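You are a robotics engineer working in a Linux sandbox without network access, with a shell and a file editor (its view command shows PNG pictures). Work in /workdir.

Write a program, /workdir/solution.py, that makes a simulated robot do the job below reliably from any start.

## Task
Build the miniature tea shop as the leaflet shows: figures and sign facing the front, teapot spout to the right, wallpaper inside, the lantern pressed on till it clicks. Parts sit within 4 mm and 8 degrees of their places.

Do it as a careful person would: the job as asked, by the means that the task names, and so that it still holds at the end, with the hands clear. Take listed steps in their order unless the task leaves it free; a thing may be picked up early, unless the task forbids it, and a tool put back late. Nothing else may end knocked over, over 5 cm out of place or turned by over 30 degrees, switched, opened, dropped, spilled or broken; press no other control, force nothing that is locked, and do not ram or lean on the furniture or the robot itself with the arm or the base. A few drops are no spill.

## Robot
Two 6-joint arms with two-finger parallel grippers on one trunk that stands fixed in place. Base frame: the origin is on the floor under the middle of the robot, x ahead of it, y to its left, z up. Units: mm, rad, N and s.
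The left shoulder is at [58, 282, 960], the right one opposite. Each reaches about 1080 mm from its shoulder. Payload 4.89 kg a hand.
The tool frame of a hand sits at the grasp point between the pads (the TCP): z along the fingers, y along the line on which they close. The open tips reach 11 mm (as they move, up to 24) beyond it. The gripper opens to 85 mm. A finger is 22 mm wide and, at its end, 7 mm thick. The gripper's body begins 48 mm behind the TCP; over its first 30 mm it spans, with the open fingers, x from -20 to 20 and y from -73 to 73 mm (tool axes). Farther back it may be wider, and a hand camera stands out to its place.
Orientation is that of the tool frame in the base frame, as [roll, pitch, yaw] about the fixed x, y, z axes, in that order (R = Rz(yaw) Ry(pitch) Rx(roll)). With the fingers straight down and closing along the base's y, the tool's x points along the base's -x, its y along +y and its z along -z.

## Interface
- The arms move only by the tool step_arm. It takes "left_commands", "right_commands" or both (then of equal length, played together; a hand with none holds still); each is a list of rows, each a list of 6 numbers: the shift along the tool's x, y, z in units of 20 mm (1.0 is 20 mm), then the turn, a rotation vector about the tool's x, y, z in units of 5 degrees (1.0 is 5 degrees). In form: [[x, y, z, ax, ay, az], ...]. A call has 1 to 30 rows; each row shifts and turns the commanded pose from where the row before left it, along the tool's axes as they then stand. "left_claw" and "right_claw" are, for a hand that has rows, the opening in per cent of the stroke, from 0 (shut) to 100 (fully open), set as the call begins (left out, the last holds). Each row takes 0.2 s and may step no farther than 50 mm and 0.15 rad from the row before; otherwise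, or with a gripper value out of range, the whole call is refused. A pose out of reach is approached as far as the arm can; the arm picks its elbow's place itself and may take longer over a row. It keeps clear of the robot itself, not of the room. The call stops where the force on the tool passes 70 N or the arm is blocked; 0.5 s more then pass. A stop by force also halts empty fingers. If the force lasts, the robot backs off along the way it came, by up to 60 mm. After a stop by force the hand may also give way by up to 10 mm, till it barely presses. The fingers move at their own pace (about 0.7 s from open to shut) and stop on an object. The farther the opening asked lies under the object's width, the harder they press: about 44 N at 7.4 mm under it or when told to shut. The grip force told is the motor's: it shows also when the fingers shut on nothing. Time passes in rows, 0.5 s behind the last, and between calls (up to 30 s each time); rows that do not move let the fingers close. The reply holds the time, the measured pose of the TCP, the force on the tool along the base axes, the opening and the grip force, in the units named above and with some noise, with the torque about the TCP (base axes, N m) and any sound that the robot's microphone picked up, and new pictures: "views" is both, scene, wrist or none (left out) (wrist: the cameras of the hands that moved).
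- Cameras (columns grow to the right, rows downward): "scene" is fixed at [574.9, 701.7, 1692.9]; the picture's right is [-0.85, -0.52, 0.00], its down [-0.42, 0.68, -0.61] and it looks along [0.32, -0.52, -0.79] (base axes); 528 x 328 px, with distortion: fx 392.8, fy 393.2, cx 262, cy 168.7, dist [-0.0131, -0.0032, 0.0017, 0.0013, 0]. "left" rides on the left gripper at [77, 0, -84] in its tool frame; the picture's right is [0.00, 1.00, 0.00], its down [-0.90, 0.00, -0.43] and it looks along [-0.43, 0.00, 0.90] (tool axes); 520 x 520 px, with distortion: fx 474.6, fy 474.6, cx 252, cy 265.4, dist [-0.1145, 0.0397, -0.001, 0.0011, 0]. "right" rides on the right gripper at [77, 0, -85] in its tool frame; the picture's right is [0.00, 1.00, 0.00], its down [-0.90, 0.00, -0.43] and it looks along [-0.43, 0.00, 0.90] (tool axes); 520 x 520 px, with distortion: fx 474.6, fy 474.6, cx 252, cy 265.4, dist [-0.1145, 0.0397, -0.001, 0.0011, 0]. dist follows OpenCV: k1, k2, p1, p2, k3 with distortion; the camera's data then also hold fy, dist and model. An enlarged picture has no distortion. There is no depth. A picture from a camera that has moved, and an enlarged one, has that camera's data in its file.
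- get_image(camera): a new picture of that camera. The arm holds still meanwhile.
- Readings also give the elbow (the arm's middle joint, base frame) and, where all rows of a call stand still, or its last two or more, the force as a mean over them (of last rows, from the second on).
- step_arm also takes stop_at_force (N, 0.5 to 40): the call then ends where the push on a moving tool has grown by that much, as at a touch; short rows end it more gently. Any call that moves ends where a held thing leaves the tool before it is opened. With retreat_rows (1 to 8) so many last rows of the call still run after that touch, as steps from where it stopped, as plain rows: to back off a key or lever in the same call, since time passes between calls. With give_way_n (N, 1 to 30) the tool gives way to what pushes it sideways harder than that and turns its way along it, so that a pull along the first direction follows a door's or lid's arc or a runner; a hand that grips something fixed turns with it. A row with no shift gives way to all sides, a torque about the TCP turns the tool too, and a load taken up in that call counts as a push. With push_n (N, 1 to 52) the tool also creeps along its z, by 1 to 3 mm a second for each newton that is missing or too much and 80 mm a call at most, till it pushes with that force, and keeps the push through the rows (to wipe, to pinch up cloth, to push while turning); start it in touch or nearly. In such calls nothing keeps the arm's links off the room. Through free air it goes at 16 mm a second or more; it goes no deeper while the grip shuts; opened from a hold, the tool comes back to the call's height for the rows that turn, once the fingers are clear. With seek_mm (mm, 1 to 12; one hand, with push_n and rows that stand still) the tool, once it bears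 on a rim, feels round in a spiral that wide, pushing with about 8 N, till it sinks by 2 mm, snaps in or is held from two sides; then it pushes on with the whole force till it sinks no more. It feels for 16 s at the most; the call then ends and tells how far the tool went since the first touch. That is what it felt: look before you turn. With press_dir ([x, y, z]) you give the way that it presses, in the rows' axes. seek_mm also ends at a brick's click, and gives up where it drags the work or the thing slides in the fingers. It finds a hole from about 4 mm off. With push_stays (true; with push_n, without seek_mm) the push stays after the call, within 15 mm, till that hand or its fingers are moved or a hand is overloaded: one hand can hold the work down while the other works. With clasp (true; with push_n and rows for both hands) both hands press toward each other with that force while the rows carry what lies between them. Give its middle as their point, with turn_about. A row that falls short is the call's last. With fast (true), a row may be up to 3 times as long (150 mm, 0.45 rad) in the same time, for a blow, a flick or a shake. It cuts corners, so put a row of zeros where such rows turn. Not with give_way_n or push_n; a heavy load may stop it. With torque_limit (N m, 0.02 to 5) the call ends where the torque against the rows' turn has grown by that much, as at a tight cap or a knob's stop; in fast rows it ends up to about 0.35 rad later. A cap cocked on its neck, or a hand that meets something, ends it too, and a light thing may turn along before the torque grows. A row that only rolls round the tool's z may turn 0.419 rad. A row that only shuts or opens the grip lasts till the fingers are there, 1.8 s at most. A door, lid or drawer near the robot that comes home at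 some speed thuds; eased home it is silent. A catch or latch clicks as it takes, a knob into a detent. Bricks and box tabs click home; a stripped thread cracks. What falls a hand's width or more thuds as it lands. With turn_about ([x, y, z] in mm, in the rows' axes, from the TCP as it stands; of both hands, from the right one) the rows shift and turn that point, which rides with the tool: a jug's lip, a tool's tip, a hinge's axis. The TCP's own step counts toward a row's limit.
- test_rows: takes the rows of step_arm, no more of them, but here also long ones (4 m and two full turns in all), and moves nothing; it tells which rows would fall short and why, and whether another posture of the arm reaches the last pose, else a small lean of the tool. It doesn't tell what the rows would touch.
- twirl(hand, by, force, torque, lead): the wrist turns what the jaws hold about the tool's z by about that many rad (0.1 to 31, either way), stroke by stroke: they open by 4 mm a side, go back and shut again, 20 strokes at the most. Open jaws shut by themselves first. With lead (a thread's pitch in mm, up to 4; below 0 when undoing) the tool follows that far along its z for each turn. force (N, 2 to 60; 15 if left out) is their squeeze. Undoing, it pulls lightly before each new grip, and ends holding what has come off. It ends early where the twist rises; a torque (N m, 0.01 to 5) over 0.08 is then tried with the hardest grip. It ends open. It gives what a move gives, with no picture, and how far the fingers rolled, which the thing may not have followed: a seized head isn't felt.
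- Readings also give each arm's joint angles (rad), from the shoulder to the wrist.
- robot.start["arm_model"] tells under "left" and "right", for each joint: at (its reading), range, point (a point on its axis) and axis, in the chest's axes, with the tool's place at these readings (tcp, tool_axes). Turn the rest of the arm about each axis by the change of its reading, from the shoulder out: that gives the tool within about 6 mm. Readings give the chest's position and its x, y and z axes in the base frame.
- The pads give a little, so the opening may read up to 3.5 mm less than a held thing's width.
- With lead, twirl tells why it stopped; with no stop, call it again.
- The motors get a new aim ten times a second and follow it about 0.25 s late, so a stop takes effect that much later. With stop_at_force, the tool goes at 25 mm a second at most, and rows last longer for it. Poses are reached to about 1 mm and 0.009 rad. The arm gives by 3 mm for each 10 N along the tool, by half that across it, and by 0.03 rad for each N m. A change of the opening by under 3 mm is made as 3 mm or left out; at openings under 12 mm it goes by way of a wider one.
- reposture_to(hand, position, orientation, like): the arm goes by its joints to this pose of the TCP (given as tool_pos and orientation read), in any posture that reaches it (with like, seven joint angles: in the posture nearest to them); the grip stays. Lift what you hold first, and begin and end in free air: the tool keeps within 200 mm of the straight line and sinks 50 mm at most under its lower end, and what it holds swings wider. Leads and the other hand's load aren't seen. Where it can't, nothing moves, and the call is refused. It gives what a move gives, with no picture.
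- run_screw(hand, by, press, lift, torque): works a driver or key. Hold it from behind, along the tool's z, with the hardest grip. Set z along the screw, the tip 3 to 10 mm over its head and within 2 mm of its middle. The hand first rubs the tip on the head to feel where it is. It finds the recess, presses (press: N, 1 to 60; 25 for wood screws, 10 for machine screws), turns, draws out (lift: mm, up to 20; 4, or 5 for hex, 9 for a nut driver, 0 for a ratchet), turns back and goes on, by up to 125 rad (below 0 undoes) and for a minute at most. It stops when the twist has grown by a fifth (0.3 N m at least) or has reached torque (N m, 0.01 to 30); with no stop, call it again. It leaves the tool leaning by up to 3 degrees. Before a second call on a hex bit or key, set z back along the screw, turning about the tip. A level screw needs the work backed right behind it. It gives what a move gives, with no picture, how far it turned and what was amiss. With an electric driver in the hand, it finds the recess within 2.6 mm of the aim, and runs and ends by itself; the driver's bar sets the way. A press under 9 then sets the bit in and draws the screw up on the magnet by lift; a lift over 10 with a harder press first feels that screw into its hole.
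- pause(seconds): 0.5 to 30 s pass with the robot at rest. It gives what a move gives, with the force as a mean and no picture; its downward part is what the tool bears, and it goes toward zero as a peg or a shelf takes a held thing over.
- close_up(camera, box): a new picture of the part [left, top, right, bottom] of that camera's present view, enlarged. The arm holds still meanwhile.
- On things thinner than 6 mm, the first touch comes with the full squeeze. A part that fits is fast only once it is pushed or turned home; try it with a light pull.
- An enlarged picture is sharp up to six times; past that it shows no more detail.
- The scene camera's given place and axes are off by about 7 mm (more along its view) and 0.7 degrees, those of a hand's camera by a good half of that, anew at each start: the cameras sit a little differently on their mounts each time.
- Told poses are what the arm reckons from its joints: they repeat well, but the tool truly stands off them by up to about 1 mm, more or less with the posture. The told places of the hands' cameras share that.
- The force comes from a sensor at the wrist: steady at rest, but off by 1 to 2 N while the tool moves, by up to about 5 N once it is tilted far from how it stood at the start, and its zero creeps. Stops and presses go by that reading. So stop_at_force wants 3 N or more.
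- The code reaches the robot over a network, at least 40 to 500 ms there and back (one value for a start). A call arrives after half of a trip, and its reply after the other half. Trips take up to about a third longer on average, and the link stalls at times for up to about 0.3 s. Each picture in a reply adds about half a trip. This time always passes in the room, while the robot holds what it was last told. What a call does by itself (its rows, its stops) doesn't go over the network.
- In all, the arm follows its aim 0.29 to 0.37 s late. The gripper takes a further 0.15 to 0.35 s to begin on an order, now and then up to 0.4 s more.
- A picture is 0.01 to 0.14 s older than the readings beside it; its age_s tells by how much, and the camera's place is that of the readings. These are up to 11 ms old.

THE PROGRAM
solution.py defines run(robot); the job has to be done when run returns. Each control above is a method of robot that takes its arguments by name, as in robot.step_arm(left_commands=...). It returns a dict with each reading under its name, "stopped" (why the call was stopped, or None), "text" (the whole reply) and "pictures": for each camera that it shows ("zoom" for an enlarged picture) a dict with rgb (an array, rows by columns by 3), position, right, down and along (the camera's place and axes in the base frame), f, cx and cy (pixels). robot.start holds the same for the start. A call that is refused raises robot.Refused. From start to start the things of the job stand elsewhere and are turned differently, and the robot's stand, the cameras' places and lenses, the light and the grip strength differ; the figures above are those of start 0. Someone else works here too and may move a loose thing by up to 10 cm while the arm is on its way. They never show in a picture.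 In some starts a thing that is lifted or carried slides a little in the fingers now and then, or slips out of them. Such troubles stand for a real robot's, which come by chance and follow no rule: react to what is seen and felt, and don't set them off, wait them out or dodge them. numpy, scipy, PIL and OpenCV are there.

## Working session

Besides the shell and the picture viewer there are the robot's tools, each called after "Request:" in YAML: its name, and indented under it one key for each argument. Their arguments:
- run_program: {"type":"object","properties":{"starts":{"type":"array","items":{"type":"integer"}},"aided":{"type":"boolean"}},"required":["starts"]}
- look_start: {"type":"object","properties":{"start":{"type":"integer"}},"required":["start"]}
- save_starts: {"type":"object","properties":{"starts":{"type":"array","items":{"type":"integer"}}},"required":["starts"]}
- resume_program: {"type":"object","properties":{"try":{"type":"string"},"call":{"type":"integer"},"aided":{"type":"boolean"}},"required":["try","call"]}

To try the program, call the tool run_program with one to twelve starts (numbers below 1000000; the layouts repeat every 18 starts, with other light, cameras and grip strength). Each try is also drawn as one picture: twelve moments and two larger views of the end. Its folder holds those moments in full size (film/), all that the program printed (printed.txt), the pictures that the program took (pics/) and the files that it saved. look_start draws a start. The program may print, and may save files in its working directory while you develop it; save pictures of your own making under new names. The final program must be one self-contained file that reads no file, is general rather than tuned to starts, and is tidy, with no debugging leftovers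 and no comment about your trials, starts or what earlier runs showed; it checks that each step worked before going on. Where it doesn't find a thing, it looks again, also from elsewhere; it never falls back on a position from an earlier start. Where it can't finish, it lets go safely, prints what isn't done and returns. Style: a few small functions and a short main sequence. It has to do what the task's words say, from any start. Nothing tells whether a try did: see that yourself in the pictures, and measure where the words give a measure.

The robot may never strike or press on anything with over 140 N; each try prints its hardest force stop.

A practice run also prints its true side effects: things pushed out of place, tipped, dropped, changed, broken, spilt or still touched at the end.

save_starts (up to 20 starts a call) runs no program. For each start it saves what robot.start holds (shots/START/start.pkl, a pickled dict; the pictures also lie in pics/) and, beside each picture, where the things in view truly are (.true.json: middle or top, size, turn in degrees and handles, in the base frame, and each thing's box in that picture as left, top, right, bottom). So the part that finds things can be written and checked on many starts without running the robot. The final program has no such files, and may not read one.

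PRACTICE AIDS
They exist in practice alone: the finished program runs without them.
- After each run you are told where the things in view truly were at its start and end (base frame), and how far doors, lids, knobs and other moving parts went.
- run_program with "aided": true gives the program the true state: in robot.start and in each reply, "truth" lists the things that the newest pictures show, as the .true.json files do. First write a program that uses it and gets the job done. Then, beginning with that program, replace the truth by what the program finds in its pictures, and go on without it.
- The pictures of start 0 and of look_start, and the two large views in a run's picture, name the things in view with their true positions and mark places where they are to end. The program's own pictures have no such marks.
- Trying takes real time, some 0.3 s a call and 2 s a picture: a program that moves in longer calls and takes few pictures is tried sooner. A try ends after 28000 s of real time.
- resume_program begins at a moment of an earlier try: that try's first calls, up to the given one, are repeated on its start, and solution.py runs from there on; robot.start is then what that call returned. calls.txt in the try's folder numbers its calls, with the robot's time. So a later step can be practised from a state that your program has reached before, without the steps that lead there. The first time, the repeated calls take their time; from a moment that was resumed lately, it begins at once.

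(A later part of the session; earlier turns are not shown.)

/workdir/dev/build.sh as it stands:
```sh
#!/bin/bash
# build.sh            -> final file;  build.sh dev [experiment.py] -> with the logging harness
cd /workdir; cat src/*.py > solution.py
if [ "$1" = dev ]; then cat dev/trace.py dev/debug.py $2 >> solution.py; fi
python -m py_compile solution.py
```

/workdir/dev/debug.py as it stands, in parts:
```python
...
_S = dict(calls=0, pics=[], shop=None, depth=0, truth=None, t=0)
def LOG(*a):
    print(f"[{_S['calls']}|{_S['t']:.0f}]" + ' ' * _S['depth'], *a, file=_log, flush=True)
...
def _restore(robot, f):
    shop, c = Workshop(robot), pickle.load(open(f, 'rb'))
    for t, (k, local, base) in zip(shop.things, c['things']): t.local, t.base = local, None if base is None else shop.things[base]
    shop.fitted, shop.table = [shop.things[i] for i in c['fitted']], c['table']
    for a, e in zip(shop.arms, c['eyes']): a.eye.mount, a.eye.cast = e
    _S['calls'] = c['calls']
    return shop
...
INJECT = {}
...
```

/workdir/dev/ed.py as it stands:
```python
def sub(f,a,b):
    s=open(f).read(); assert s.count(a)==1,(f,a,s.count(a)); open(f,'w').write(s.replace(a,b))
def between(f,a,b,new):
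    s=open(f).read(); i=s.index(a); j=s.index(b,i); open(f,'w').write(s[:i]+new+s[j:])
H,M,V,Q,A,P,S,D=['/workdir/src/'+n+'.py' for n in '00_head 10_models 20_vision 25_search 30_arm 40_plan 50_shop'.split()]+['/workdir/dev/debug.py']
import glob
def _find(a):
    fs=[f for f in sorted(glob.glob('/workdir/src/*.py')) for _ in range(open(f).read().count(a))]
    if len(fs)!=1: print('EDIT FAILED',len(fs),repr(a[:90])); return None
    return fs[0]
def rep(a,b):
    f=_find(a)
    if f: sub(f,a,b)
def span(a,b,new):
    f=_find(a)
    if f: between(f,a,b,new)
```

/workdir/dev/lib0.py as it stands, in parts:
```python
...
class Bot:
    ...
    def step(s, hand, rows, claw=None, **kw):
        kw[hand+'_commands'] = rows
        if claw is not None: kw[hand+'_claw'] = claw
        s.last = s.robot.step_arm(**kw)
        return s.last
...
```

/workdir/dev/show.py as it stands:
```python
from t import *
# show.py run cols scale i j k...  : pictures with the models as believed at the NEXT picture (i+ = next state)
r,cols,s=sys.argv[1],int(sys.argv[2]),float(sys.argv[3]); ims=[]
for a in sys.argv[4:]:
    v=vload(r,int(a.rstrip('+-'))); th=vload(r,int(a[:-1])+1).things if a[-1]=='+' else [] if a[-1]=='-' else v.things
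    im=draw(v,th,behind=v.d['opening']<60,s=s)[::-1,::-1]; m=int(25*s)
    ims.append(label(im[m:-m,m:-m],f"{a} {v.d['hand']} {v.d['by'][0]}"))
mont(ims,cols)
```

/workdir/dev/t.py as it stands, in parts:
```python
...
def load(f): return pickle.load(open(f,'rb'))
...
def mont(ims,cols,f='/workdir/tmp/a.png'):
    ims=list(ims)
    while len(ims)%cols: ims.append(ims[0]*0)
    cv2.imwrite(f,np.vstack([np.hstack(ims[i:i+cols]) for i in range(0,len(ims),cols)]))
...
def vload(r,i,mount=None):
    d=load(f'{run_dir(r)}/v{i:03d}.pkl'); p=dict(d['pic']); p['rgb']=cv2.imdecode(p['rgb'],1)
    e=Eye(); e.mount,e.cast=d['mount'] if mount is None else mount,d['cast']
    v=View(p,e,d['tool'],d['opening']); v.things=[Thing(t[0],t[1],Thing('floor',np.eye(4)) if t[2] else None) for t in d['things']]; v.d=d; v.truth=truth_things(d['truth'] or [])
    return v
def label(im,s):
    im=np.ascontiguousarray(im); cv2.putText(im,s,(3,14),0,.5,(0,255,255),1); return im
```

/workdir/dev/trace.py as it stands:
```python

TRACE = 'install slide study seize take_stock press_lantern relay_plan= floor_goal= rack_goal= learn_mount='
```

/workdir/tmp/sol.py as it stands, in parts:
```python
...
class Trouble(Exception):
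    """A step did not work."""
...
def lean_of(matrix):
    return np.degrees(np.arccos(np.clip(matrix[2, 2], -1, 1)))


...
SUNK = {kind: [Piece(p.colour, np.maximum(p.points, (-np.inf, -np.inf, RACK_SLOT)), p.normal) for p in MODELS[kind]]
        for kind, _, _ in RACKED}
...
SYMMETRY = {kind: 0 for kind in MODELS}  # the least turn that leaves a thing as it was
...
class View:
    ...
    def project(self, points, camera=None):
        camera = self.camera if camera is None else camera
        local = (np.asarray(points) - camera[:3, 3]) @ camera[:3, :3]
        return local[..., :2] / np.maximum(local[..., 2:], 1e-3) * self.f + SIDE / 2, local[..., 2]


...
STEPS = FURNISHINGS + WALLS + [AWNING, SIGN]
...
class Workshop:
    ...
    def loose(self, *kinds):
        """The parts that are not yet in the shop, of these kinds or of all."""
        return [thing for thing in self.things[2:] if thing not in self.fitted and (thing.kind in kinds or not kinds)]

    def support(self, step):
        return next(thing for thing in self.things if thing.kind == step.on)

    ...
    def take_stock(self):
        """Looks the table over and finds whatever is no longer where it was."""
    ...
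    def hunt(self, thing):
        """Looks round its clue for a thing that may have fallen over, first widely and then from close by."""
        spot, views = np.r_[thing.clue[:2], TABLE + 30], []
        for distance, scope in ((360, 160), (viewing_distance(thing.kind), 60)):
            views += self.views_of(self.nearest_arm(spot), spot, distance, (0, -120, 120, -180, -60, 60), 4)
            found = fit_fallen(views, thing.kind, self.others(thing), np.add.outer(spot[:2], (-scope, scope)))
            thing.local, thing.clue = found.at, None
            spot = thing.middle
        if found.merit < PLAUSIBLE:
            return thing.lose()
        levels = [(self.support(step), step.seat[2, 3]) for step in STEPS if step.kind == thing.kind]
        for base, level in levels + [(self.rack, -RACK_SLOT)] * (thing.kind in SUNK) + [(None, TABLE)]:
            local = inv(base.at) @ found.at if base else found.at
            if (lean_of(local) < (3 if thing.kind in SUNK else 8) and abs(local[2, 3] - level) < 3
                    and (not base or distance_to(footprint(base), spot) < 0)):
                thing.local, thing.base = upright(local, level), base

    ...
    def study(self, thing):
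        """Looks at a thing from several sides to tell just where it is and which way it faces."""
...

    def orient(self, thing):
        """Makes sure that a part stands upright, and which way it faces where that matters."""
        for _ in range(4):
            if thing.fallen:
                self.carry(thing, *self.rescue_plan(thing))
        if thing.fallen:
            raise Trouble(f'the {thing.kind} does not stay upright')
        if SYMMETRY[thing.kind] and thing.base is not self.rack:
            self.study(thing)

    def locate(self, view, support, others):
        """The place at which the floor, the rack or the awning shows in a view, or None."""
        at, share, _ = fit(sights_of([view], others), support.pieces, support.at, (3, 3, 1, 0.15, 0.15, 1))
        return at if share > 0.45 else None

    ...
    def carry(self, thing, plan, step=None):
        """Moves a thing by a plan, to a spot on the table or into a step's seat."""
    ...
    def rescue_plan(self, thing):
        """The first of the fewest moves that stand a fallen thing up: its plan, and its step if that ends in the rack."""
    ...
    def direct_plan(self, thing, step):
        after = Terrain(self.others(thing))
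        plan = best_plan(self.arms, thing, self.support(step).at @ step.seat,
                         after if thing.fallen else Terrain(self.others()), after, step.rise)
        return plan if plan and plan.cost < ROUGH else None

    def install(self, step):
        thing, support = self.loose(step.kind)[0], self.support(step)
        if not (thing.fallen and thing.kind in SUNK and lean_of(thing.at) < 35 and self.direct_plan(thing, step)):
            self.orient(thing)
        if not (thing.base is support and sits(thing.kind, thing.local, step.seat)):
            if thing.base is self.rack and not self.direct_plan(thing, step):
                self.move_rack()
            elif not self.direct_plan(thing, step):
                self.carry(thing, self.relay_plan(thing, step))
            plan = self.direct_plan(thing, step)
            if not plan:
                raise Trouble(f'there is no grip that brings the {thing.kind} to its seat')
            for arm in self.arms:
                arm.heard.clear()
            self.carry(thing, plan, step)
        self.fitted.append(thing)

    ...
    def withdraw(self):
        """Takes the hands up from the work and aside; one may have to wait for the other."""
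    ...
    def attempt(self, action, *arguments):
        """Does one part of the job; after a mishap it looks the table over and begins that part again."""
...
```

```bash
cd /workdir/dev && python - <<'EOF'
from ed import *
span('''    def orient(self, thing):''','''    def locate(''','''    def orient(self, thing, step=None):
        """Stands a part up if it has fallen, and makes sure which way it faces where that matters."""
        for moves_left in reversed(range(6)):
            leans = step and thing.kind in SUNK and lean_of(thing.at) < 35
            if not thing.fallen or leans and self.direct_plan(thing, step):
                break
            if not moves_left:
                raise Trouble(f'the {thing.kind} does not stay upright')
            self.carry(thing, *self.rescue_plan(thing))
        if SYMMETRY[thing.kind] and not thing.fallen and thing.base is not self.rack:
            self.study(thing)

''')
rep('''        if not (thing.fallen and thing.kind in SUNK and lean_of(thing.at) < 35 and self.direct_plan(thing, step)):
            self.orient(thing)
''','''        self.orient(thing, step)
''')
rep('''        levels = [(self.support(step), step.seat[2, 3]) for step in STEPS if step.kind == thing.kind]
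''','''        levels = [(self.support(step), step.seat[2, 3]) for step in STEPS
                  if step.kind == thing.kind and self.support(step).known]
''')
EOF
cat >> debug.py <<'EOF'
def _resume(robot, *cks):
    def gap(ck):
        run, name = ck.split(':'); c = pickle.load(open(f'/workdir/runs/{run}/ck_{name}.pkl', 'rb'))['calls']
        t = [float(l.split()[1]) for l in open(f'/workdir/runs/{run}/calls.txt') if l.split()[0] == str(c)]
        return abs(t[0] - robot.start['time_s'])
    ck = min(cks, key=gap); LOG('resumed', ck, gap(ck))
    return _restore(robot, '/workdir/runs/%s/ck_%s.pkl' % tuple(ck.split(':'))), ck
EOF
cat > e4.py <<'EOF'
def experiment(robot):
    shop, ck = _resume(robot, *[f'021_start{s}:{n}' for s in (72, 79, 84, 89) for n in (3, 15, 16, 17, 19)])
    r = np.random.default_rng(int(time.time())); step = STEPS[len(shop.fitted)]; thing = shop.loose(step.kind)[0]; t0 = time.time()
    globals()['TRIES'] = 3
    def recover(): shop.take_stock(); shop.orient(thing, step)
    def drop():
        INJECT[step.kind] = [r.uniform(0.15, 0.97)]; _S['dropped'] = []
        try: shop.install(step)
        except Trouble as e:
            if INJECT[step.kind]: raise
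            shop.withdraw()
    for n in range(5):
        LOG('CYCLE', n); shop.attempt(drop); shop.attempt(recover); LOG('RECOVERED', n, round(time.time() - t0))
    shop.attempt(shop.install, step); shop.withdraw()
EOF
cd ..; bash dev/build.sh dev dev/e4.py; for s in 72 79 84 89; do grep -h "checkpoint \(3\|15\|16\|17\|19\)$" runs/021_start$s/log.txt | tr '\n' ' '; echo; done; cat dev/sum.py
```

```text
[202|566] checkpoint 3 [233|652] checkpoint 3 [603|1515] checkpoint 15 [636|1595] checkpoint 16 [670|1681] checkpoint 17 [747|1862] checkpoint 19 [775|1940] checkpoint 19 
[250|667] checkpoint 3 [564|1340] checkpoint 15 [610|1451] checkpoint 16 [644|1549] checkpoint 17 [707|1695] checkpoint 19 
[203|550] checkpoint 3 [563|1413] checkpoint 15 [591|1489] checkpoint 15 [612|1556] checkpoint 15 [631|1620] checkpoint 15 [667|1712] checkpoint 16 [686|1773] checkpoint 16 [719|1863] checkpoint 17 [799|2064] checkpoint 19 
[181|484] checkpoint 3 [528|1265] checkpoint 15 [602|1450] checkpoint 16 [638|1538] checkpoint 17 [713|1712] checkpoint 19 
import sys,glob,re
# sum.py RUNPREFIX... : only the odd lines of the logs
def nums(s): return [float(x) for x in re.findall(r'-?\d+\.?\d*',s)]
for pre in sys.argv[1:]:
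  for d in sorted(glob.glob(f'/workdir/runs/{pre}*')):
    print('==',d.split('/')[-1]); cur=''; seen=None
    for l in open(d+'/log.txt'):
        l=re.sub(r' +',' ',l.rstrip()); l=re.sub(r'\.0\b','',l); l=re.sub(r'(\d)\.(?=[ \]])',r'\1',l); b=l.split('] ',1)[-1]; show=False
        if b.startswith(('install','slide','press_l')): cur=b.split('(')[0].replace('install ','')
        if 'TROUBLE' in b or b.startswith(('end;','take_stock','Traceback','MOVED','INJECTED','fallen?','hunted','rescue')) or 'Error' in b: show=True
        elif b.startswith('~'):
            if 'seek_mm' in b: show=True; l=l.split('~')[0]+'seek '+(re.search(r'touch: (\[.*?\])',b) or [0,'?'])[1]+b.split('):')[-1][:28]
            elif 'heard' in b: show=True; l=l.split('~')[0]+re.search(r'\{.*?\}',b)[0]+' '+b[b.index('heard'):][:40]
            elif 'stopped' in b and 'touch' not in b: show=True; l=l.split('~')[0]+b[b.index('stopped'):][:80]
        elif b.startswith('refit'):
            m=float(re.search(r' m(\d\.?\d*)',b)[1]); dd=nums(b.split(' d[')[1]); show=m<.22 or max(map(abs,dd[:2]))>2.2 or abs(dd[2])>3.5
        elif b.startswith('inspect'):
            n=nums(b); show='SLID' in b or n[6]<.6 or max(map(abs,n[:3]))>2.2 or 'aside' in b and max(map(abs,nums(b.split('aside')[1])[:6]))>1.6
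        elif b.startswith('way'): n=nums(b); show=n[0]<.22 or max(map(abs,n[1:3]))>3.5 or abs(n[3])>5 or n[4]<3
        elif b.startswith('sits'): show='False' in b
        elif b.startswith('placed'): n=nums(b.split('meant')[1]); show=len(n)==5 and (n.__setitem__(2,n[2]+3*('cake' in b)) or max(map(abs,n[:3]))>2.9 or abs(n[3])>3.5 or n[4]>1)
        elif b.startswith('lowered'): show='False' in b or abs(nums(b)[2])>1.9
        if show: print(f'{cur}:',l[:200])
```

Request:
resume_program:
  try: "021_start89"
  call: 602
  aided: true

```text
start 89: the program ran to its end; ended at 2461 s after 330 calls; force stops 0; side effects: none; picture: runs/024_start89/film.png
truly, at the start (base frame, mm): miniature shop floor middle [827.0, 21.0, 755.0], turned -12.0 degrees; miniature dresser middle [910.0, -367.0, 776.0], turned 105.0 degrees; miniature counter middle [950.0, -209.0, 760.0], turned -85.0 degrees; miniature tea urn middle [633.0, -65.0, 767.0], turned -125.0 degrees; miniature teapot middle [754.0, -167.0, 753.0], turned -103.0 degrees; miniature cake middle [1033.0, -251.0, 749.0], turned -153.0 degrees; miniature table middle [1037.0, -94.0, 758.0], turned 117.0 degrees; miniature stool middle [646.0, -369.0, 753.0], turned 169.0 degrees; miniature stool middle [798.0, -306.0, 753.0], turned -78.0 degrees; miniature plant pot middle [833.0, -176.0, 760.0], turned -108.0 degrees; miniature bush middle [630.0, 64.0, 762.0], turned 107.0 degrees; miniature lamp post middle [701.0, -449.0, 777.0], turned -35.0 degrees; small cat figure middle [794.0, -253.0, 769.0], turned -69.0 degrees; small frog figure middle [695.0, -214.0, 768.0], turned -77.0 degrees; small rabbit figure middle [656.0, -294.0, 775.0], turned 172.0 degrees; long miniature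 wall middle [980.0, 357.0, 813.0], turned -112.0 degrees
truly, at the end (base frame, mm): miniature shop floor middle [761.0, 70.0, 755.0], turned 1.0 degrees; miniature table middle [699.0, 10.0, 780.0], turned -15.0 degrees; miniature stool middle [654.0, 9.0, 775.0], turned 170.0 degrees; miniature stool middle [745.0, 11.0, 775.0], turned -75.0 degrees; miniature plant pot middle [813.0, 7.0, 782.0], turned -107.0 degrees; miniature bush middle [814.0, 7.0, 815.0], turned 106.0 degrees; miniature lamp post middle [874.0, 8.0, 799.0], turned 135.0 degrees; small frog figure middle [653.0, 9.0, 808.0], turned -1.0 degrees; small rabbit figure middle [746.0, 11.0, 815.0], turned 0.0 degrees; long miniature wall middle [760.0, 152.0, 811.0], turned 1.0 degrees; short miniature wall middle [978.0, 525.0, 766.0], turned 2.0 degrees; short miniature wall middle [867.0, 351.0, 818.0], turned -112.0 degrees; striped awning middle [698.0, 344.0, 745.0], turned -88.0 degrees; shop sign middle [831.0, 442.0, 772.0], turned -112.0 degrees; miniature lantern middle [874.0, 8.0, 842.0], turned 104.0 degrees
solution.py:1548: UserWarning: Gimbal lock detected. Setting third angle to zero since it is not possible to uniquely determine all angles.
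  self.seize(thing, plan)
Mishap: there is no way to stand the short wall up.
Mishap: there is no way to stand the short wall up.
Mishap: there is no way to stand the short wall up.
hing, step)
                                      ~~~~~~~~~~~^^^^^^^^^^^^^
  File "solution.py", line 1403, in orient
    self.carry(thing, *self.rescue_plan(thing))
                       ~~~~~~~~~~~~~~~~^^^^^^^
  File "solution.py", line 1996, in _rp2
    try: p, st = _rp(shop, thing)
                 ~~~^^^^^^^^^^^^^
  File "solution.py", line 1634, in rescue_plan
    raise Trouble(f'there is no way to stand the {thing.kind} up')
<run_path>.Trouble: there is no way to stand the short wall up
```

Request:
resume_program:
  try: "021_start79"
  call: 707
  aided: true

```text
start 79: the program ran to its end; ended at 2718 s after 352 calls; force stops 0; side effects: none; picture: runs/025_start79/film.png
truly, at the start (base frame, mm): miniature shop floor middle [907.0, 91.0, 755.0], turned -88.0 degrees; miniature dresser middle [820.0, -223.0, 776.0], turned -95.0 degrees; miniature counter middle [992.0, -269.0, 760.0], turned 63.0 degrees; miniature tea urn middle [705.0, 128.0, 767.0], turned -78.0 degrees; miniature teapot middle [882.0, -231.0, 753.0], turned -90.0 degrees; miniature cake middle [957.0, -136.0, 749.0], turned 139.0 degrees; miniature table middle [872.0, -99.0, 758.0], turned 30.0 degrees; miniature stool middle [661.0, -388.0, 753.0], turned 83.0 degrees; miniature stool middle [785.0, -308.0, 753.0], turned -58.0 degrees; miniature plant pot middle [699.0, -23.0, 760.0], turned -131.0 degrees; miniature bush middle [758.0, 21.0, 762.0], turned 13.0 degrees; miniature lamp post middle [810.0, -410.0, 777.0], turned -147.0 degrees; small cat figure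 middle [668.0, -150.0, 769.0], turned -70.0 degrees; small frog figure middle [797.0, -131.0, 768.0], turned -75.0 degrees; small rabbit figure middle [663.0, -312.0, 775.0], turned -11.0 degrees; long miniature wall middle [935.0, 400.0, 813.0], turned -90.0 degrees
truly, at the end (base frame, mm): miniature shop floor middle [736.0, 76.0, 755.0], turned -88.0 degrees; miniature dresser middle [788.0, 156.0, 798.0], turned -88.0 degrees; long miniature wall middle [818.0, 80.0, 811.0], turned -88.0 degrees; short miniature wall middle [774.0, 204.0, 816.0], turned 2.0 degrees; striped awning middle [778.0, 78.0, 879.0], turned -88.0 degrees; shop sign middle [875.0, 470.0, 795.0], turned -1.0 degrees
Mishap: the sign is not where it was put.
Mishap: the right hand was stopped on its way (stopped in row 15 (right hand): the arm was blocked (forearm on something outside); the commanded pose is now the measured one).
Mishap: the right hand was stopped on its way (stopped in row 12 (right hand): the arm was blocked; the commanded pose is now the measured one).
setdefault('dropped', [])): return _travel(shop, arm, goal, load, opening)
                                                                                                             ~~~~~~~^^^^^^^^^^^^^^^^^^^^^^^^^^^^^^^^
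  File "solution.py", line 1250, in travel
    raise Trouble(f'the {arm.name} hand was stopped on its way ({stopped})')
<run_path>.Trouble: the right hand was stopped on its way (stopped in row 12 (right hand): the arm was blocked; the commanded pose is now the measured one)
```

```bash
cd /workdir; for r in 024 025; do echo == $r; grep -h "CYCLE\|RECOVERED\|TROUBLE\|hunted\|rescue\|INJECTED\|thud\|placed\|lowered\|MOVED\|fallen?" runs/${r}*/log.txt | sed 's/  */ /g' | cut -c1-150 | head -60; done
```

```text
== 024
[602|0] CYCLE 0
[615|1480] ~ left {'left_claw': 28.352941176470587} pos [749.6, 253.2, 1025.7] F [0.1, 0.0, -0.6] T [0.0, 0.04, 0.04] open 23.9 heard: thud
[616|1482] INJECTED DROP short wall (749.6,253.2,1025.8,-173.1)
[620|1487] !! TROUBLE the left hand was stopped on its way (injected drop)
[623|1498] MOVED short wall(861.0,353.3,750.0,-111.3) [ 6. -2.3 0. -0.7 6. ]
[644|1558] fallen? short wall m0.37 n1513 [796.1 287.9 763.3] up [-0.9 -9.6 2.6] lean 75 true [ 3.1 3.6 -0. -0.1 76. ] 4 4s
[653|1588] fallen? short wall m0.36 n3150 [796.3 287.9 762.9] up [-0.8 -9.6 2.6] lean 75 true [ 3. 3.7 0.4 -0.1 76. ] 8 5s
[653|1588] hunted short wall(752.2,239.2,745.3,-40.9) None fallen
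[653|1588] rescue left w68 c0.9 y-132t-15r-5>y-0t-0r0 (728.0,-125.0,744.0,90.0) up [ 0. -1. 0.] 
[656|1606] MOVED short wall(752.2,239.2,745.3,-40.9) [ 3. 3.7 0.4 -0.1 76. ]
[671|1638] lowered short wall True [ 0. -0.3 -0.5 0.2 0.3 -0.3]
[685|1672] fallen? short wall m0.35 n1298 [ 660.6 -123.6 744.1] up [ 0. -10. 0.2] lean 89 true None 4 4s
[694|1703] fallen? short wall m0.36 n3165 [ 660.5 -123.8 744.2] up [ 0. -10. 0.1] lean 89 true None 8 8s
[694|1703] hunted short wall(728.5,-124.3,743.2,89.6) None fallen
[694|1703] placed short wall true-meant None
[694|1703] rescue left w68 c3.8 y-1t29r0>y158t-60r0 (964.0,452.6,750.0,-111.6) up [0. 0. 1.] R
[723|1782] lowered short wall True [ 0. -0.2 -0.2 0. 0. -0. ]
[735|1812] fallen? short wall m0.38 n731 [964. 452.8 818.1] up [-0. -0.1 10. ] lean 0 true [ 0.1 -0.8 -0. -0.4 0. ] 4 4s
[744|1842] fallen? short wall m0.38 n1491 [963.9 452.8 818.1] up [-0. -0.1 10. ] lean 0 true [ 0.1 -0.8 -0. -0.4 0. ] 8 7s
[744|1842] hunted short wall(963.7,453.1,750.0,-111.6) rack 
[744|1842] placed short wall true-meant [-0. -0.6 0. -0.4 0. ]
[744|1842] RECOVERED 0 317
[744|1842] CYCLE 1
[755|1875] ~ left {'left_claw': 28.352941176470587} pos [887.1, 379.2, 1028.6] F [1.0, 0.8, -0.7] T [-0.08, 0.18, 0.08] open 23.9 heard: thud
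[756|1877] INJECTED DROP short wall (887.2,379.2,1028.6,110.5)
[760|1882] !! TROUBLE the left hand was stopped on its way (injected drop)
[784|1953] fallen? short wall m0.35 n927 [978.5 525.6 766.5] up [ -0. -10. 0.] lean 90 true [-0.6 -0.2 -0.5 0.2 90. ] 4 5s
[793|1984] fallen? short wall m0.36 n2684 [978.6 525.5 766.4] up [ 0. -10. 0.2] lean 89 true [-0.7 -0. -0.3 0.2 90. ] 8 7s
[793|1984] hunted short wall(980.7,457.5,764.9,1.8) None fallen
[793|1984] !! TROUBLE there is no way to stand the short wall up
[797|2007] MOVED short wall(980.7,457.5,764.9,1.8) [-0.7 -0. -0.3 0.2 90. ]
[812|2053] MOVED short wall(871.1,350.4,750.0,-107.0) [-4.1 0.6 0. -5. 6. ]
[818|2068] fallen? short wall m0.40 n1500 [978.6 525.3 766.3] up [ 0.1 -10. 0.3] lean 88 true [-0.8 0.1 -0.2 0.2 90. ] 4 5s
[827|2100] fallen? short wall m0.39 n3378 [978.7 525.3 766.5] up [ 0.1 -10. 0.3] lean 88 true [-0.9 0.1 -0.3 0.2 90. ] 8 7s
[827|2100] hunted short wall(980.8,457.4,764.5,1.8) None fallen
[852|2183] fallen? short wall m0.39 n1500 [978.6 525.5 766.8] up [ 0.1 -10. 0.3] lean 88 true [-0.8 -0. -0.7 0.1 90. ] 4 4s
[861|2214] fallen? short wall m0.38 n3298 [978.6 525.3 766.5] up [ 0.1 -10. 0.3] lean 88 true [-0.7 0.1 -0.4 0.2 90. ] 8 7s
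[861|2214] hunted short wall(980.7,457.4,764.3,1.8) None fallen
[861|2214] !! TROUBLE there is no way to stand the short wall up
[886|2298] fallen? short wall m0.39 n1482 [978.5 525.3 766.1] up [ 0.2 -10. 0.3] lean 88 true [-0.7 0.1 0. 0.2 90. ] 4 5s
[895|2329] fallen? short wall m0.38 n3339 [978.6 525.3 766.3] up [ 0.2 -10. 0.3] lean 88 true [-0.8 0.1 -0.2 0.2 90. ] 8 7s
[895|2329] hunted short wall(980.8,457.4,764.3,1.8) None fallen
[921|2414] fallen? short wall m0.39 n1487 [978.7 525.4 766.6] up [ 0.1 -10. 0.3] lean 88 true [-0.8 0.1 -0.5 0.2 90. ] 4 5s
[930|2445] fallen? short wall m0.38 n3319 [978.7 525.3 766.5] up [ 0.1 -10. 0.3] lean 88 true [-0.8 0.1 -0.3 0.2 90. ] 8 7s
[930|2445] hunted short wall(980.8,457.4,764.3,1.8) None fallen
[930|2445] !! TROUBLE there is no way to stand the short wall up
 LOG('CYCLE', n); shop.attempt(drop); shop.attempt(recover); LOG('RECOVERED', n, round(time.time() - t0))
 self.carry(thing, *self.rescue_plan(thing))
 File "solution.py", line 1634, in rescue_plan
== 025
[707|0] CYCLE 0
[721|1724] ~ left {'left_claw': 24.470588235294116} pos [790.3, 176.0, 951.9] F [0.0, 0.7, -0.9] T [-0.1, 0.07, 0.0] open 20.9 heard: thud
[722|1726] INJECTED DROP sign (790.3,176.1,952.0,91.5)
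[726|1731] !! TROUBLE the left hand was stopped on its way (injected drop)
[751|1806] fallen? sign m0.36 n941 [827.8 285.4 765.5] up [ 0. -10. 0.1] lean 89 true None 4 5s
[760|1836] fallen? sign m0.37 n2342 [828. 285.2 765.7] up [ 0. -10. 0.3] lean 88 true None 8 8s
[760|1836] hunted sign(806.0,285.0,765.0,-89.6) None fallen
[760|1836] rescue left w44 c6.2 y89t-45r-3>y-0t45r0 (876.7,493.3,795.0,-90.0) up [-1. 0. 0.] R
[782|1898] lowered sign True [ 0.1 0.2 -0.1 0.1 -0.3 0.5]
[793|1924] fallen? sign m0.38 n370 [875.6 471.9 795.2] up [-10. 0. -0.] lean 90 true None 4 4s
[802|1955] fallen? sign m0.36 n826 [875.7 471.6 795.5] up [-10. 0. -0.] lean 90 true None 8 6s
[802|1955] hunted sign(875.1,493.6,795.5,42.3) None fallen
[802|1955] placed sign true-meant None
[802|1955] rescue left w5 c2.6 y-88t-60r0>y-90t30r0 (876.7,471.3,750.0,-90.0) up [0. 0. 1.] R
[828|2024] lowered sign True [ 0.4 -0.4 0.7 0.1 -0. -0. ]
[839|2047] fallen? sign m0.33 n487 [876.3 471. 772.3] up [-0.1 -0.1 10. ] lean 1 true None 4 4s
[848|2078] fallen? sign m0.32 n1164 [876.2 470.6 772.4] up [-0. -0.1 10. ] lean 1 true None 8 7s
[848|2078] hunted sign(876.0,470.7,750.0,-89.9) rack 
[848|2078] placed sign true-meant None
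[848|2078] RECOVERED 0 324
[848|2078] CYCLE 1
[862|2113] ~ left {'left_claw': 24.470588235294116} pos [828.9, 274.2, 951.7] F [0.4, 0.1, -0.9] T [-0.04, 0.13, 0.02] open 20.9 heard: thud
[863|2115] INJECTED DROP sign (828.9,274.2,951.6,89.9)
[867|2120] !! TROUBLE the left hand was stopped on its way (injected drop)
[891|2193] fallen? sign m0.41 n496 [827.3 370.1 765.1] up [ 0. 10. -0.] lean 90 true None 4 5s
[900|2223] fallen? sign m0.40 n1168 [827.5 369.9 764.8] up [-0. 10. 0.2] lean 89 true None 8 5s
[900|2223] hunted sign(849.5,369.4,764.4,-91.4) None fallen
[900|2223] rescue left w44 c6.7 y90t-45r2>y-0t45r0 (876.4,448.9,795.0,90.0) up [-1. 0. 0.] R
[926|2287] lowered sign True [-1.8 0.3 0.1 0.1 -0.1 -0.2]
[937|2312] fallen? sign m0.05 n28 [796.6 679.9 812.7] up [ 3.4 -4.5 -8.3] lean 146 true None 4 4s
[946|2343] fallen? sign m0.05 n140 [706.2 751.1 741.3] up [ 0.8 -9.1 -4. ] lean 114 true None 8 6s
[946|2343] hunted signNone None 
[946|2343] placed sign true-meant None
[963|2400] fallen? sign m0.05 n27 [ 881.6 -602.5 848.3] up [-0.1 -8.4 -5.4] lean 123 true None 6 4s
[973|2436] fallen? sign m0.04 n87 [ 830.5 -698. 759.4] up [ 0.2 -8.5 -5.2] lean 122 true None 4 4s
[981|2464] !! TROUBLE the right hand was stopped on its way (stopped in row 15 (right hand): the arm was blocked (forearm on something outside); the c
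[1009|2541] fallen? sign m0.06 n112 [ 667. -671.9 741.4] up [-1.7 -9.8 0.7] lean 86 true None 4 4s
[1018|2571] fallen? sign m0.05 n122 [ 685.2 -677.5 766.1] up [-0. 6.9 -7.3] lean 137 true None 8 8s
[1018|2571] hunted signNone None 
[1018|2571] fallen? sign m0.04 n22 [ 807.6 -641.3 760.1] up [-0.5 -9.3 -3.5] lean 111 true None 6 4s
[1028|2612] fallen? sign m0.19 n182 [ 908.3 -638.9 756.3] up [-0.1 4.4 -9. ] lean 154 true None 4 4s
[1038|2644] fallen? sign m0.19 n423 [ 918.2 -638.5 756.3] up [-0. 4.2 -9.1] lean 155 true None 8 8s
[1038|2644] hunted sign(918.1,-647.7,776.3,-179.9) None fallen
[1058|2712] !! TROUBLE the right hand was stopped on its way (stopped in row 12 (right hand): the arm was blocked; the commanded pose is now the measu
 LOG('CYCLE', n); shop.attempt(drop); shop.attempt(recover); LOG('RECOVERED', n, round(time.time() - t0))
```

```bash
cd /workdir/dev; grep "pic v" ../runs/025_start79/log.txt | awk -F'[][|]' '$2>=926 && $2<=1058' | awk '{printf "%s%s ", $1,$3}' | sed 's/|[0-9]*//g'; grep -n "stopped in row 1[25]" ../runs/025_start79/log.txt | cut -c1-220
```

```text
[931]v063 [933]v064 [935]v065 [937]v066 [940]v067 [942]v068 [944]v069 [946]v070 [950]v071 [952]v072 [955]v073 [958]v074 [960]v075 [963]v076 [967]v077 [969]v078 [971]v079 [973]v080 [976]v081 [978]v082 [980]v083 [986]v084 [988]v085 [991]v086 [994]v087 [996]v088 [999]v089 [1003]v090 [1005]v091 [1007]v092 [1009]v093 [1012]v094 [1014]v095 [1016]v096 [1018]v097 [1021]v098 [1023]v099 [1025]v100 [1028]v101 [1032]v102 [1034]v103 [1036]v104 [1038]v105 [1040]v106 [1042]v107 [1045]v108 [1048]v109 [1050]v110 [1053]v111 [1057]v112 46:[782|1898]   ~ left {'stop_at_force': 6} pos [852.5, 471.2, 788.0] F [1.2, -1.3, 0.6] T [0.15, 0.07, 0.18] open 44.0 stopped in row 15 (left hand): touch
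169:[981|2464]    ~ right {'right_claw': 100.0} pos [827.6, -706.5, 901.3] F [-0.7, -2.0, -0.3] T [0.27, -0.08, -0.01] open 84.8 the right forearm leant on something, up to 59 N | hardest press of base, trunk or arm so f
170:[981|2464]  !! TROUBLE the right hand was stopped on its way (stopped in row 15 (right hand): the arm was blocked (forearm on something outside); the commanded pose is now the measured one)
264:[1058|2712]    ~ right {'right_claw': 100.0} pos [911.5, -645.0, 1023.1] F [-0.8, -1.6, 0.5] T [0.23, -0.09, 0.03] open 84.8 the right forearm leant on something, up to 27 N | hardest press of base, trunk or arm so f
265:[1058|2712]  !! TROUBLE the right hand was stopped on its way (stopped in row 12 (right hand): the arm was blocked; the commanded pose is now the measured one)
299:<run_path>.Trouble: the right hand was stopped on its way (stopped in row 12 (right hand): the arm was blocked; the commanded pose is now the measured one)
```

```bash
cd /workdir/dev; python show.py 025_start79 4 0.6 63- 64- 65- 66- 77- 79- 98- 102-; sed -n 169p ../runs/025_start79/log.txt | cut -c130-420; ls ../runs/025_start79/film | head -20
```

```text
right forearm leant on something, up to 59 N | hardest press of base, trunk or arm so far: 50 N | stops so far: 1 | stopped in row 15 (right hand): the arm was blocked (forearm on something outside); cp is now the measured one
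00_0s.png
01_78s.png
02_145s.png
03_274s.png
04_430s.png
05_674s.png
06_929s.png
07_1213s.png
08_1500s.png
09_1853s.png
10_2281s.png
11_2718s.png
```

View /workdir/tmp/a.png

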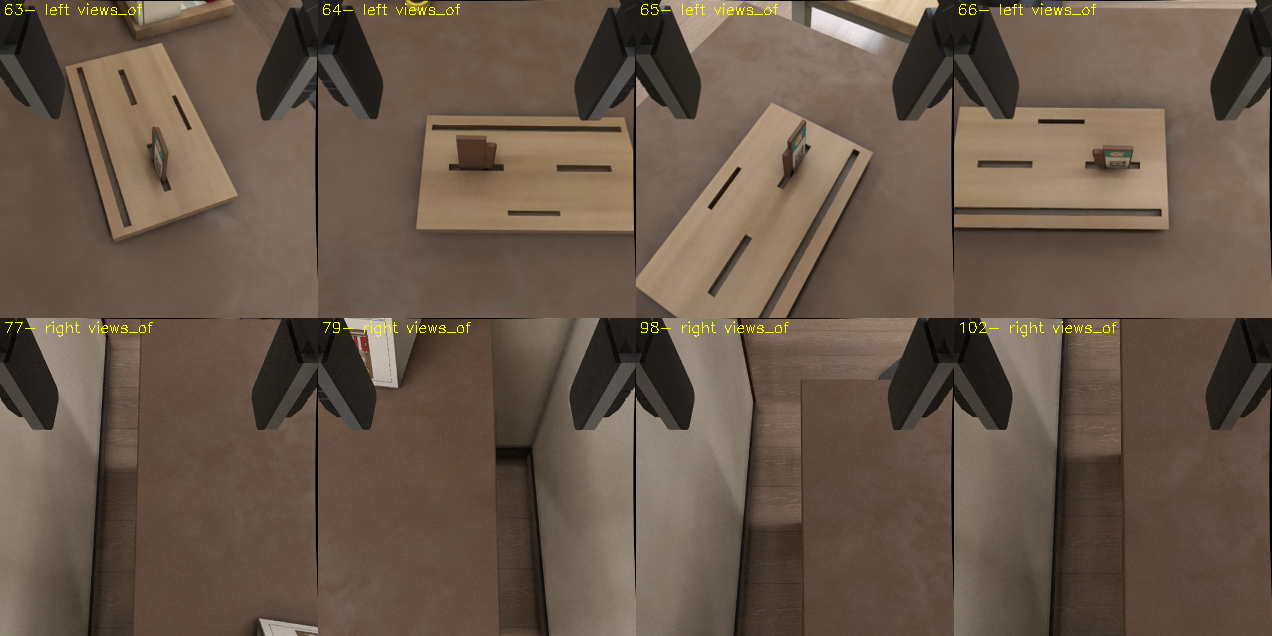

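```bash
cd /workdir/dev; cat > t32.py <<'EOF'
from t import *
ims=[]
for n in range(18):
    p=load(f'../shots/{n}/start.pkl')['pictures']['scene']
    ims.append(label(cv2.resize(p['rgb'][...,::-1],None,fx=.6,fy=.6,interpolation=cv2.INTER_AREA),str(n)))
mont(ims,5)
EOF
python t32.py; sed -n 30,80p t.py
```

```text
    return im
def crop(view,im,P,half,s=2,out=300):
    uv,d=view.project(np.array(P,float)); h=half*view.f/d*s; c=(uv+.5)*s
    k=out/(2*h); M=np.array([[-k,0,out/2+k*c[0]],[0,-k,out/2+k*c[1]]])
    return cv2.warpAffine(im,M,(out,out),flags=cv2.INTER_LINEAR)
def mont(ims,cols,f='/workdir/tmp/a.png'):
    ims=list(ims)
    while len(ims)%cols: ims.append(ims[0]*0)
    cv2.imwrite(f,np.vstack([np.hstack(ims[i:i+cols]) for i in range(0,len(ims),cols)]))
def run_dir(r): return sorted(glob.glob(f'/workdir/runs/{r}*'))[0]
def vload(r,i,mount=None):
    d=load(f'{run_dir(r)}/v{i:03d}.pkl'); p=dict(d['pic']); p['rgb']=cv2.imdecode(p['rgb'],1)
    e=Eye(); e.mount,e.cast=d['mount'] if mount is None else mount,d['cast']
    v=View(p,e,d['tool'],d['opening']); v.things=[Thing(t[0],t[1],Thing('floor',np.eye(4)) if t[2] else None) for t in d['things']]; v.d=d; v.truth=truth_things(d['truth'] or [])
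    return v
def label(im,s):
    im=np.ascontiguousarray(im); cv2.putText(im,s,(3,14),0,.5,(0,255,255),1); return im
```

View /workdir/tmp/a.png

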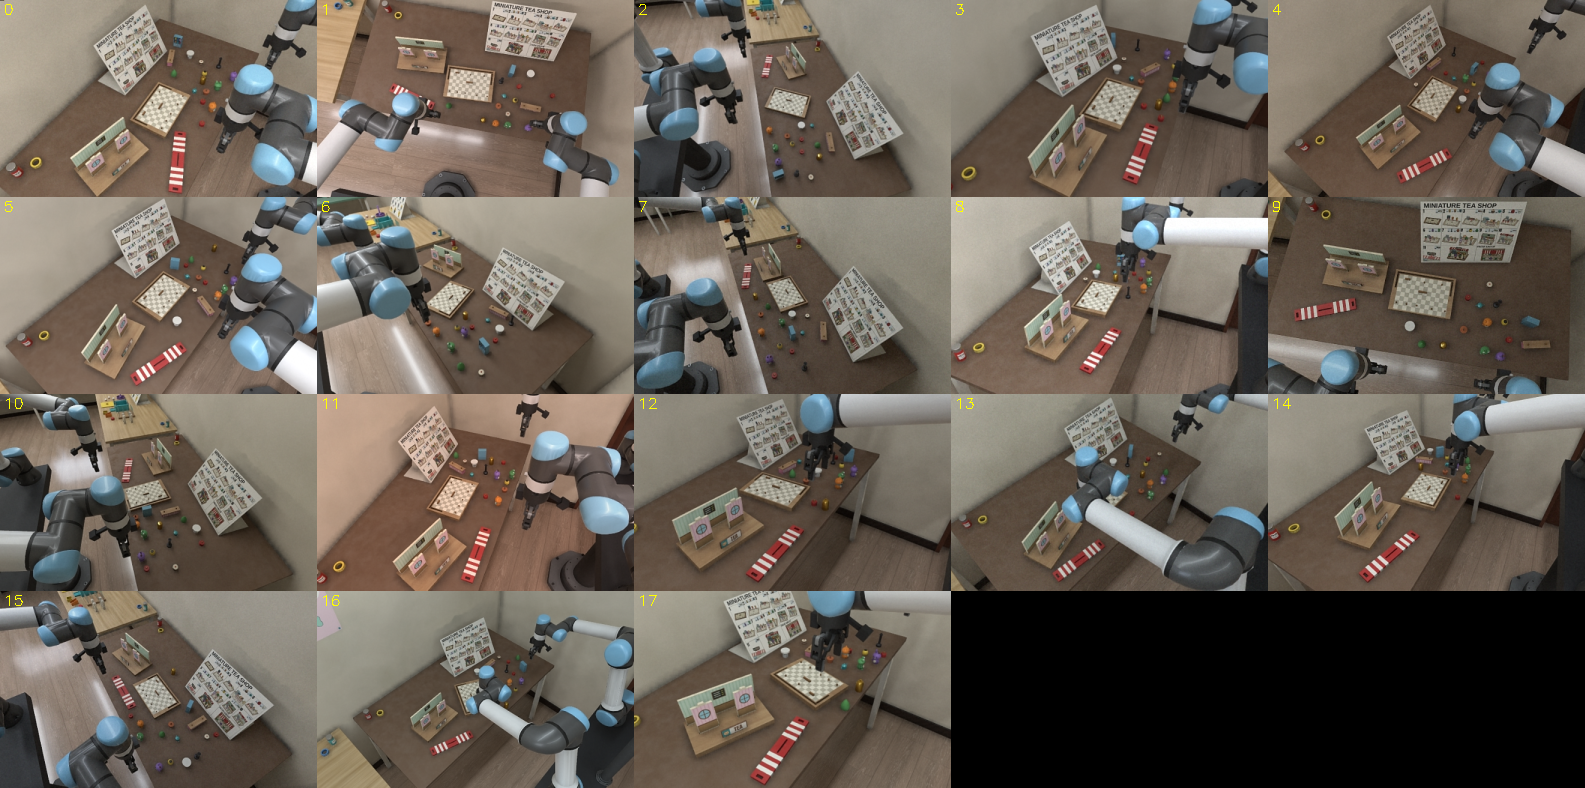

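```bash
cd /workdir/dev; cat > t32.py <<'EOF'
from t import *
import json
names={}
for n in range(18):
    for f in glob.glob(f'../shots/{n}/pics/*.true.json'):
        d=json.load(open(f)); d=d if isinstance(d,list) else d.get('things',d)
        for t in d: names.setdefault(t['name'],{})[n]=t
print({k:len(v) for k,v in names.items() if 'miniature' not in k})
def hit(v,u,w,z):
    c=v.camera; r=c[:3,:3]@[(u-290)/v.f,(w-290)/v.f,1]; return c[:3,3]+r*(z-c[2,3])/r[2]
def px(x,y,ox,oy): return 579-((x-ox)/.6+25),579-((y-oy)/.6+25)
for i,ox,pts in((77,0,[(108,330,0),(98,620,0),(139,330,740),(132,620,740)]),(102,954,[(1063,330,0),(1054,620,0),(1120,330,740),(1122,620,740)]),(79,318,[(533,460,0),(546,620,0),(505,447,0),(495,330,740),(500,620,740)])):
    v=vload('025_start79',i); print(i,[hit(v,*px(x,y,ox,318),z).round().tolist() for x,y,z in pts])
# wrist-1 extremes in normal runs
def w1(side,T):
    m=np.array([1,side,1]); ax=T[:3,:3]*m*m[:,None]; w=T[:3,3]*m-(60,420,960)-242*ax[:,2]
    b=np.arctan2(w[1],w[0])+np.arcsin(134/np.hypot(w[0],w[1])); a=np.array([np.cos(b),np.sin(b),0]); l=np.cross(ax[:,2],np.cross((0,0,1),a)); l/=np.linalg.norm(l)
    e=w-100*l; return (a*(e@a)+(0,0,e[2])+(60,420,960))*m
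for r in sorted(glob.glob('../runs/02[01]_*'))+['../runs/025_start79']:
    P=[]
    for f in glob.glob(r+'/v*.pkl'):
        d=load(f)
        if d['hand']=='right': P.append((w1(-1,d['tool']),d['by'][1]))
    p=min(P,key=lambda p:p[0][1]); print(r[-11:],p[0].round(),p[1],end=' | ')
EOF
python t32.py
```

```text
{'small cat figure': 18, 'small frog figure': 18, 'small rabbit figure': 18}
77 [[0.0, -837.0, 0.0], [1229.0, -810.0, 0.0], [637.0, -631.0, 740.0], [1055.0, -629.0, 740.0]]
102 [[110.0, -841.0, 0.0], [1206.0, -828.0, 0.0], [742.0, -629.0, 740.0], [1029.0, -630.0, 740.0]]
79 [[1325.0, -845.0, 0.0], [700.0, -841.0, 0.0], [1391.0, -725.0, 0.0], [1191.0, -634.0, 740.0], [718.0, -629.0, 740.0]]
020_start72 [ 819. -630. 1074.] study | 020_start74 [ 605. -632. 1151.] study | 020_start75 [ 825. -552. 1059.] study | 020_start78 [ 752. -595. 1145.] study | 020_start81 [ 766. -712. 1148.] study | 020_start82 [ 683. -538. 1241.] seek | 021_start72 [ 821. -629. 1075.] study | 021_start73 [ 750. -631. 1070.] take | 021_start76 [ 755. -524. 1141.] study | 021_start77 [ 746. -586. 1083.] take | 021_start79 [ 575. -528. 1207.] inspect | 021_start82 [ 449. -563.  958.] _take2 | 021_start84 [ 677. -661. 1147.] study | 021_start89 [ 806. -621. 1139.] study | 025_start79 [ 695. -772. 1254.] hunt | 
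```

```bash
cd /workdir/dev; cat > t32.py <<'EOF'
from t import *
ims=[];seen=set()
for r in sorted(glob.glob('../runs/01[789]_*')+glob.glob('../runs/02[01]_*'))[::-1]:
    n=int(r.split('start')[1])%18
    if n in seen: continue
    seen.add(n); v=vload(r.split('/')[-1],0)
    X,Y=np.meshgrid(np.arange(1150,500,-2.5),np.arange(-300,-850,-2.5),indexing='ij')
    uv=v.project(np.dstack([X,Y,0*X+740]))[0].astype(np.float32)
    im=cv2.remap(v.rgb,uv,None,cv2.INTER_LINEAR).clip(0,255).astype(np.uint8)[...,::-1].copy()
    for y in (-400,-500,-600,-700): im[::4,int((-300-y)/2.5)]=(0,255,255)
    ims.append(label(im,str(n)))
mont(ims,7)
EOF
python t32.py
```

```text
(no output)
```

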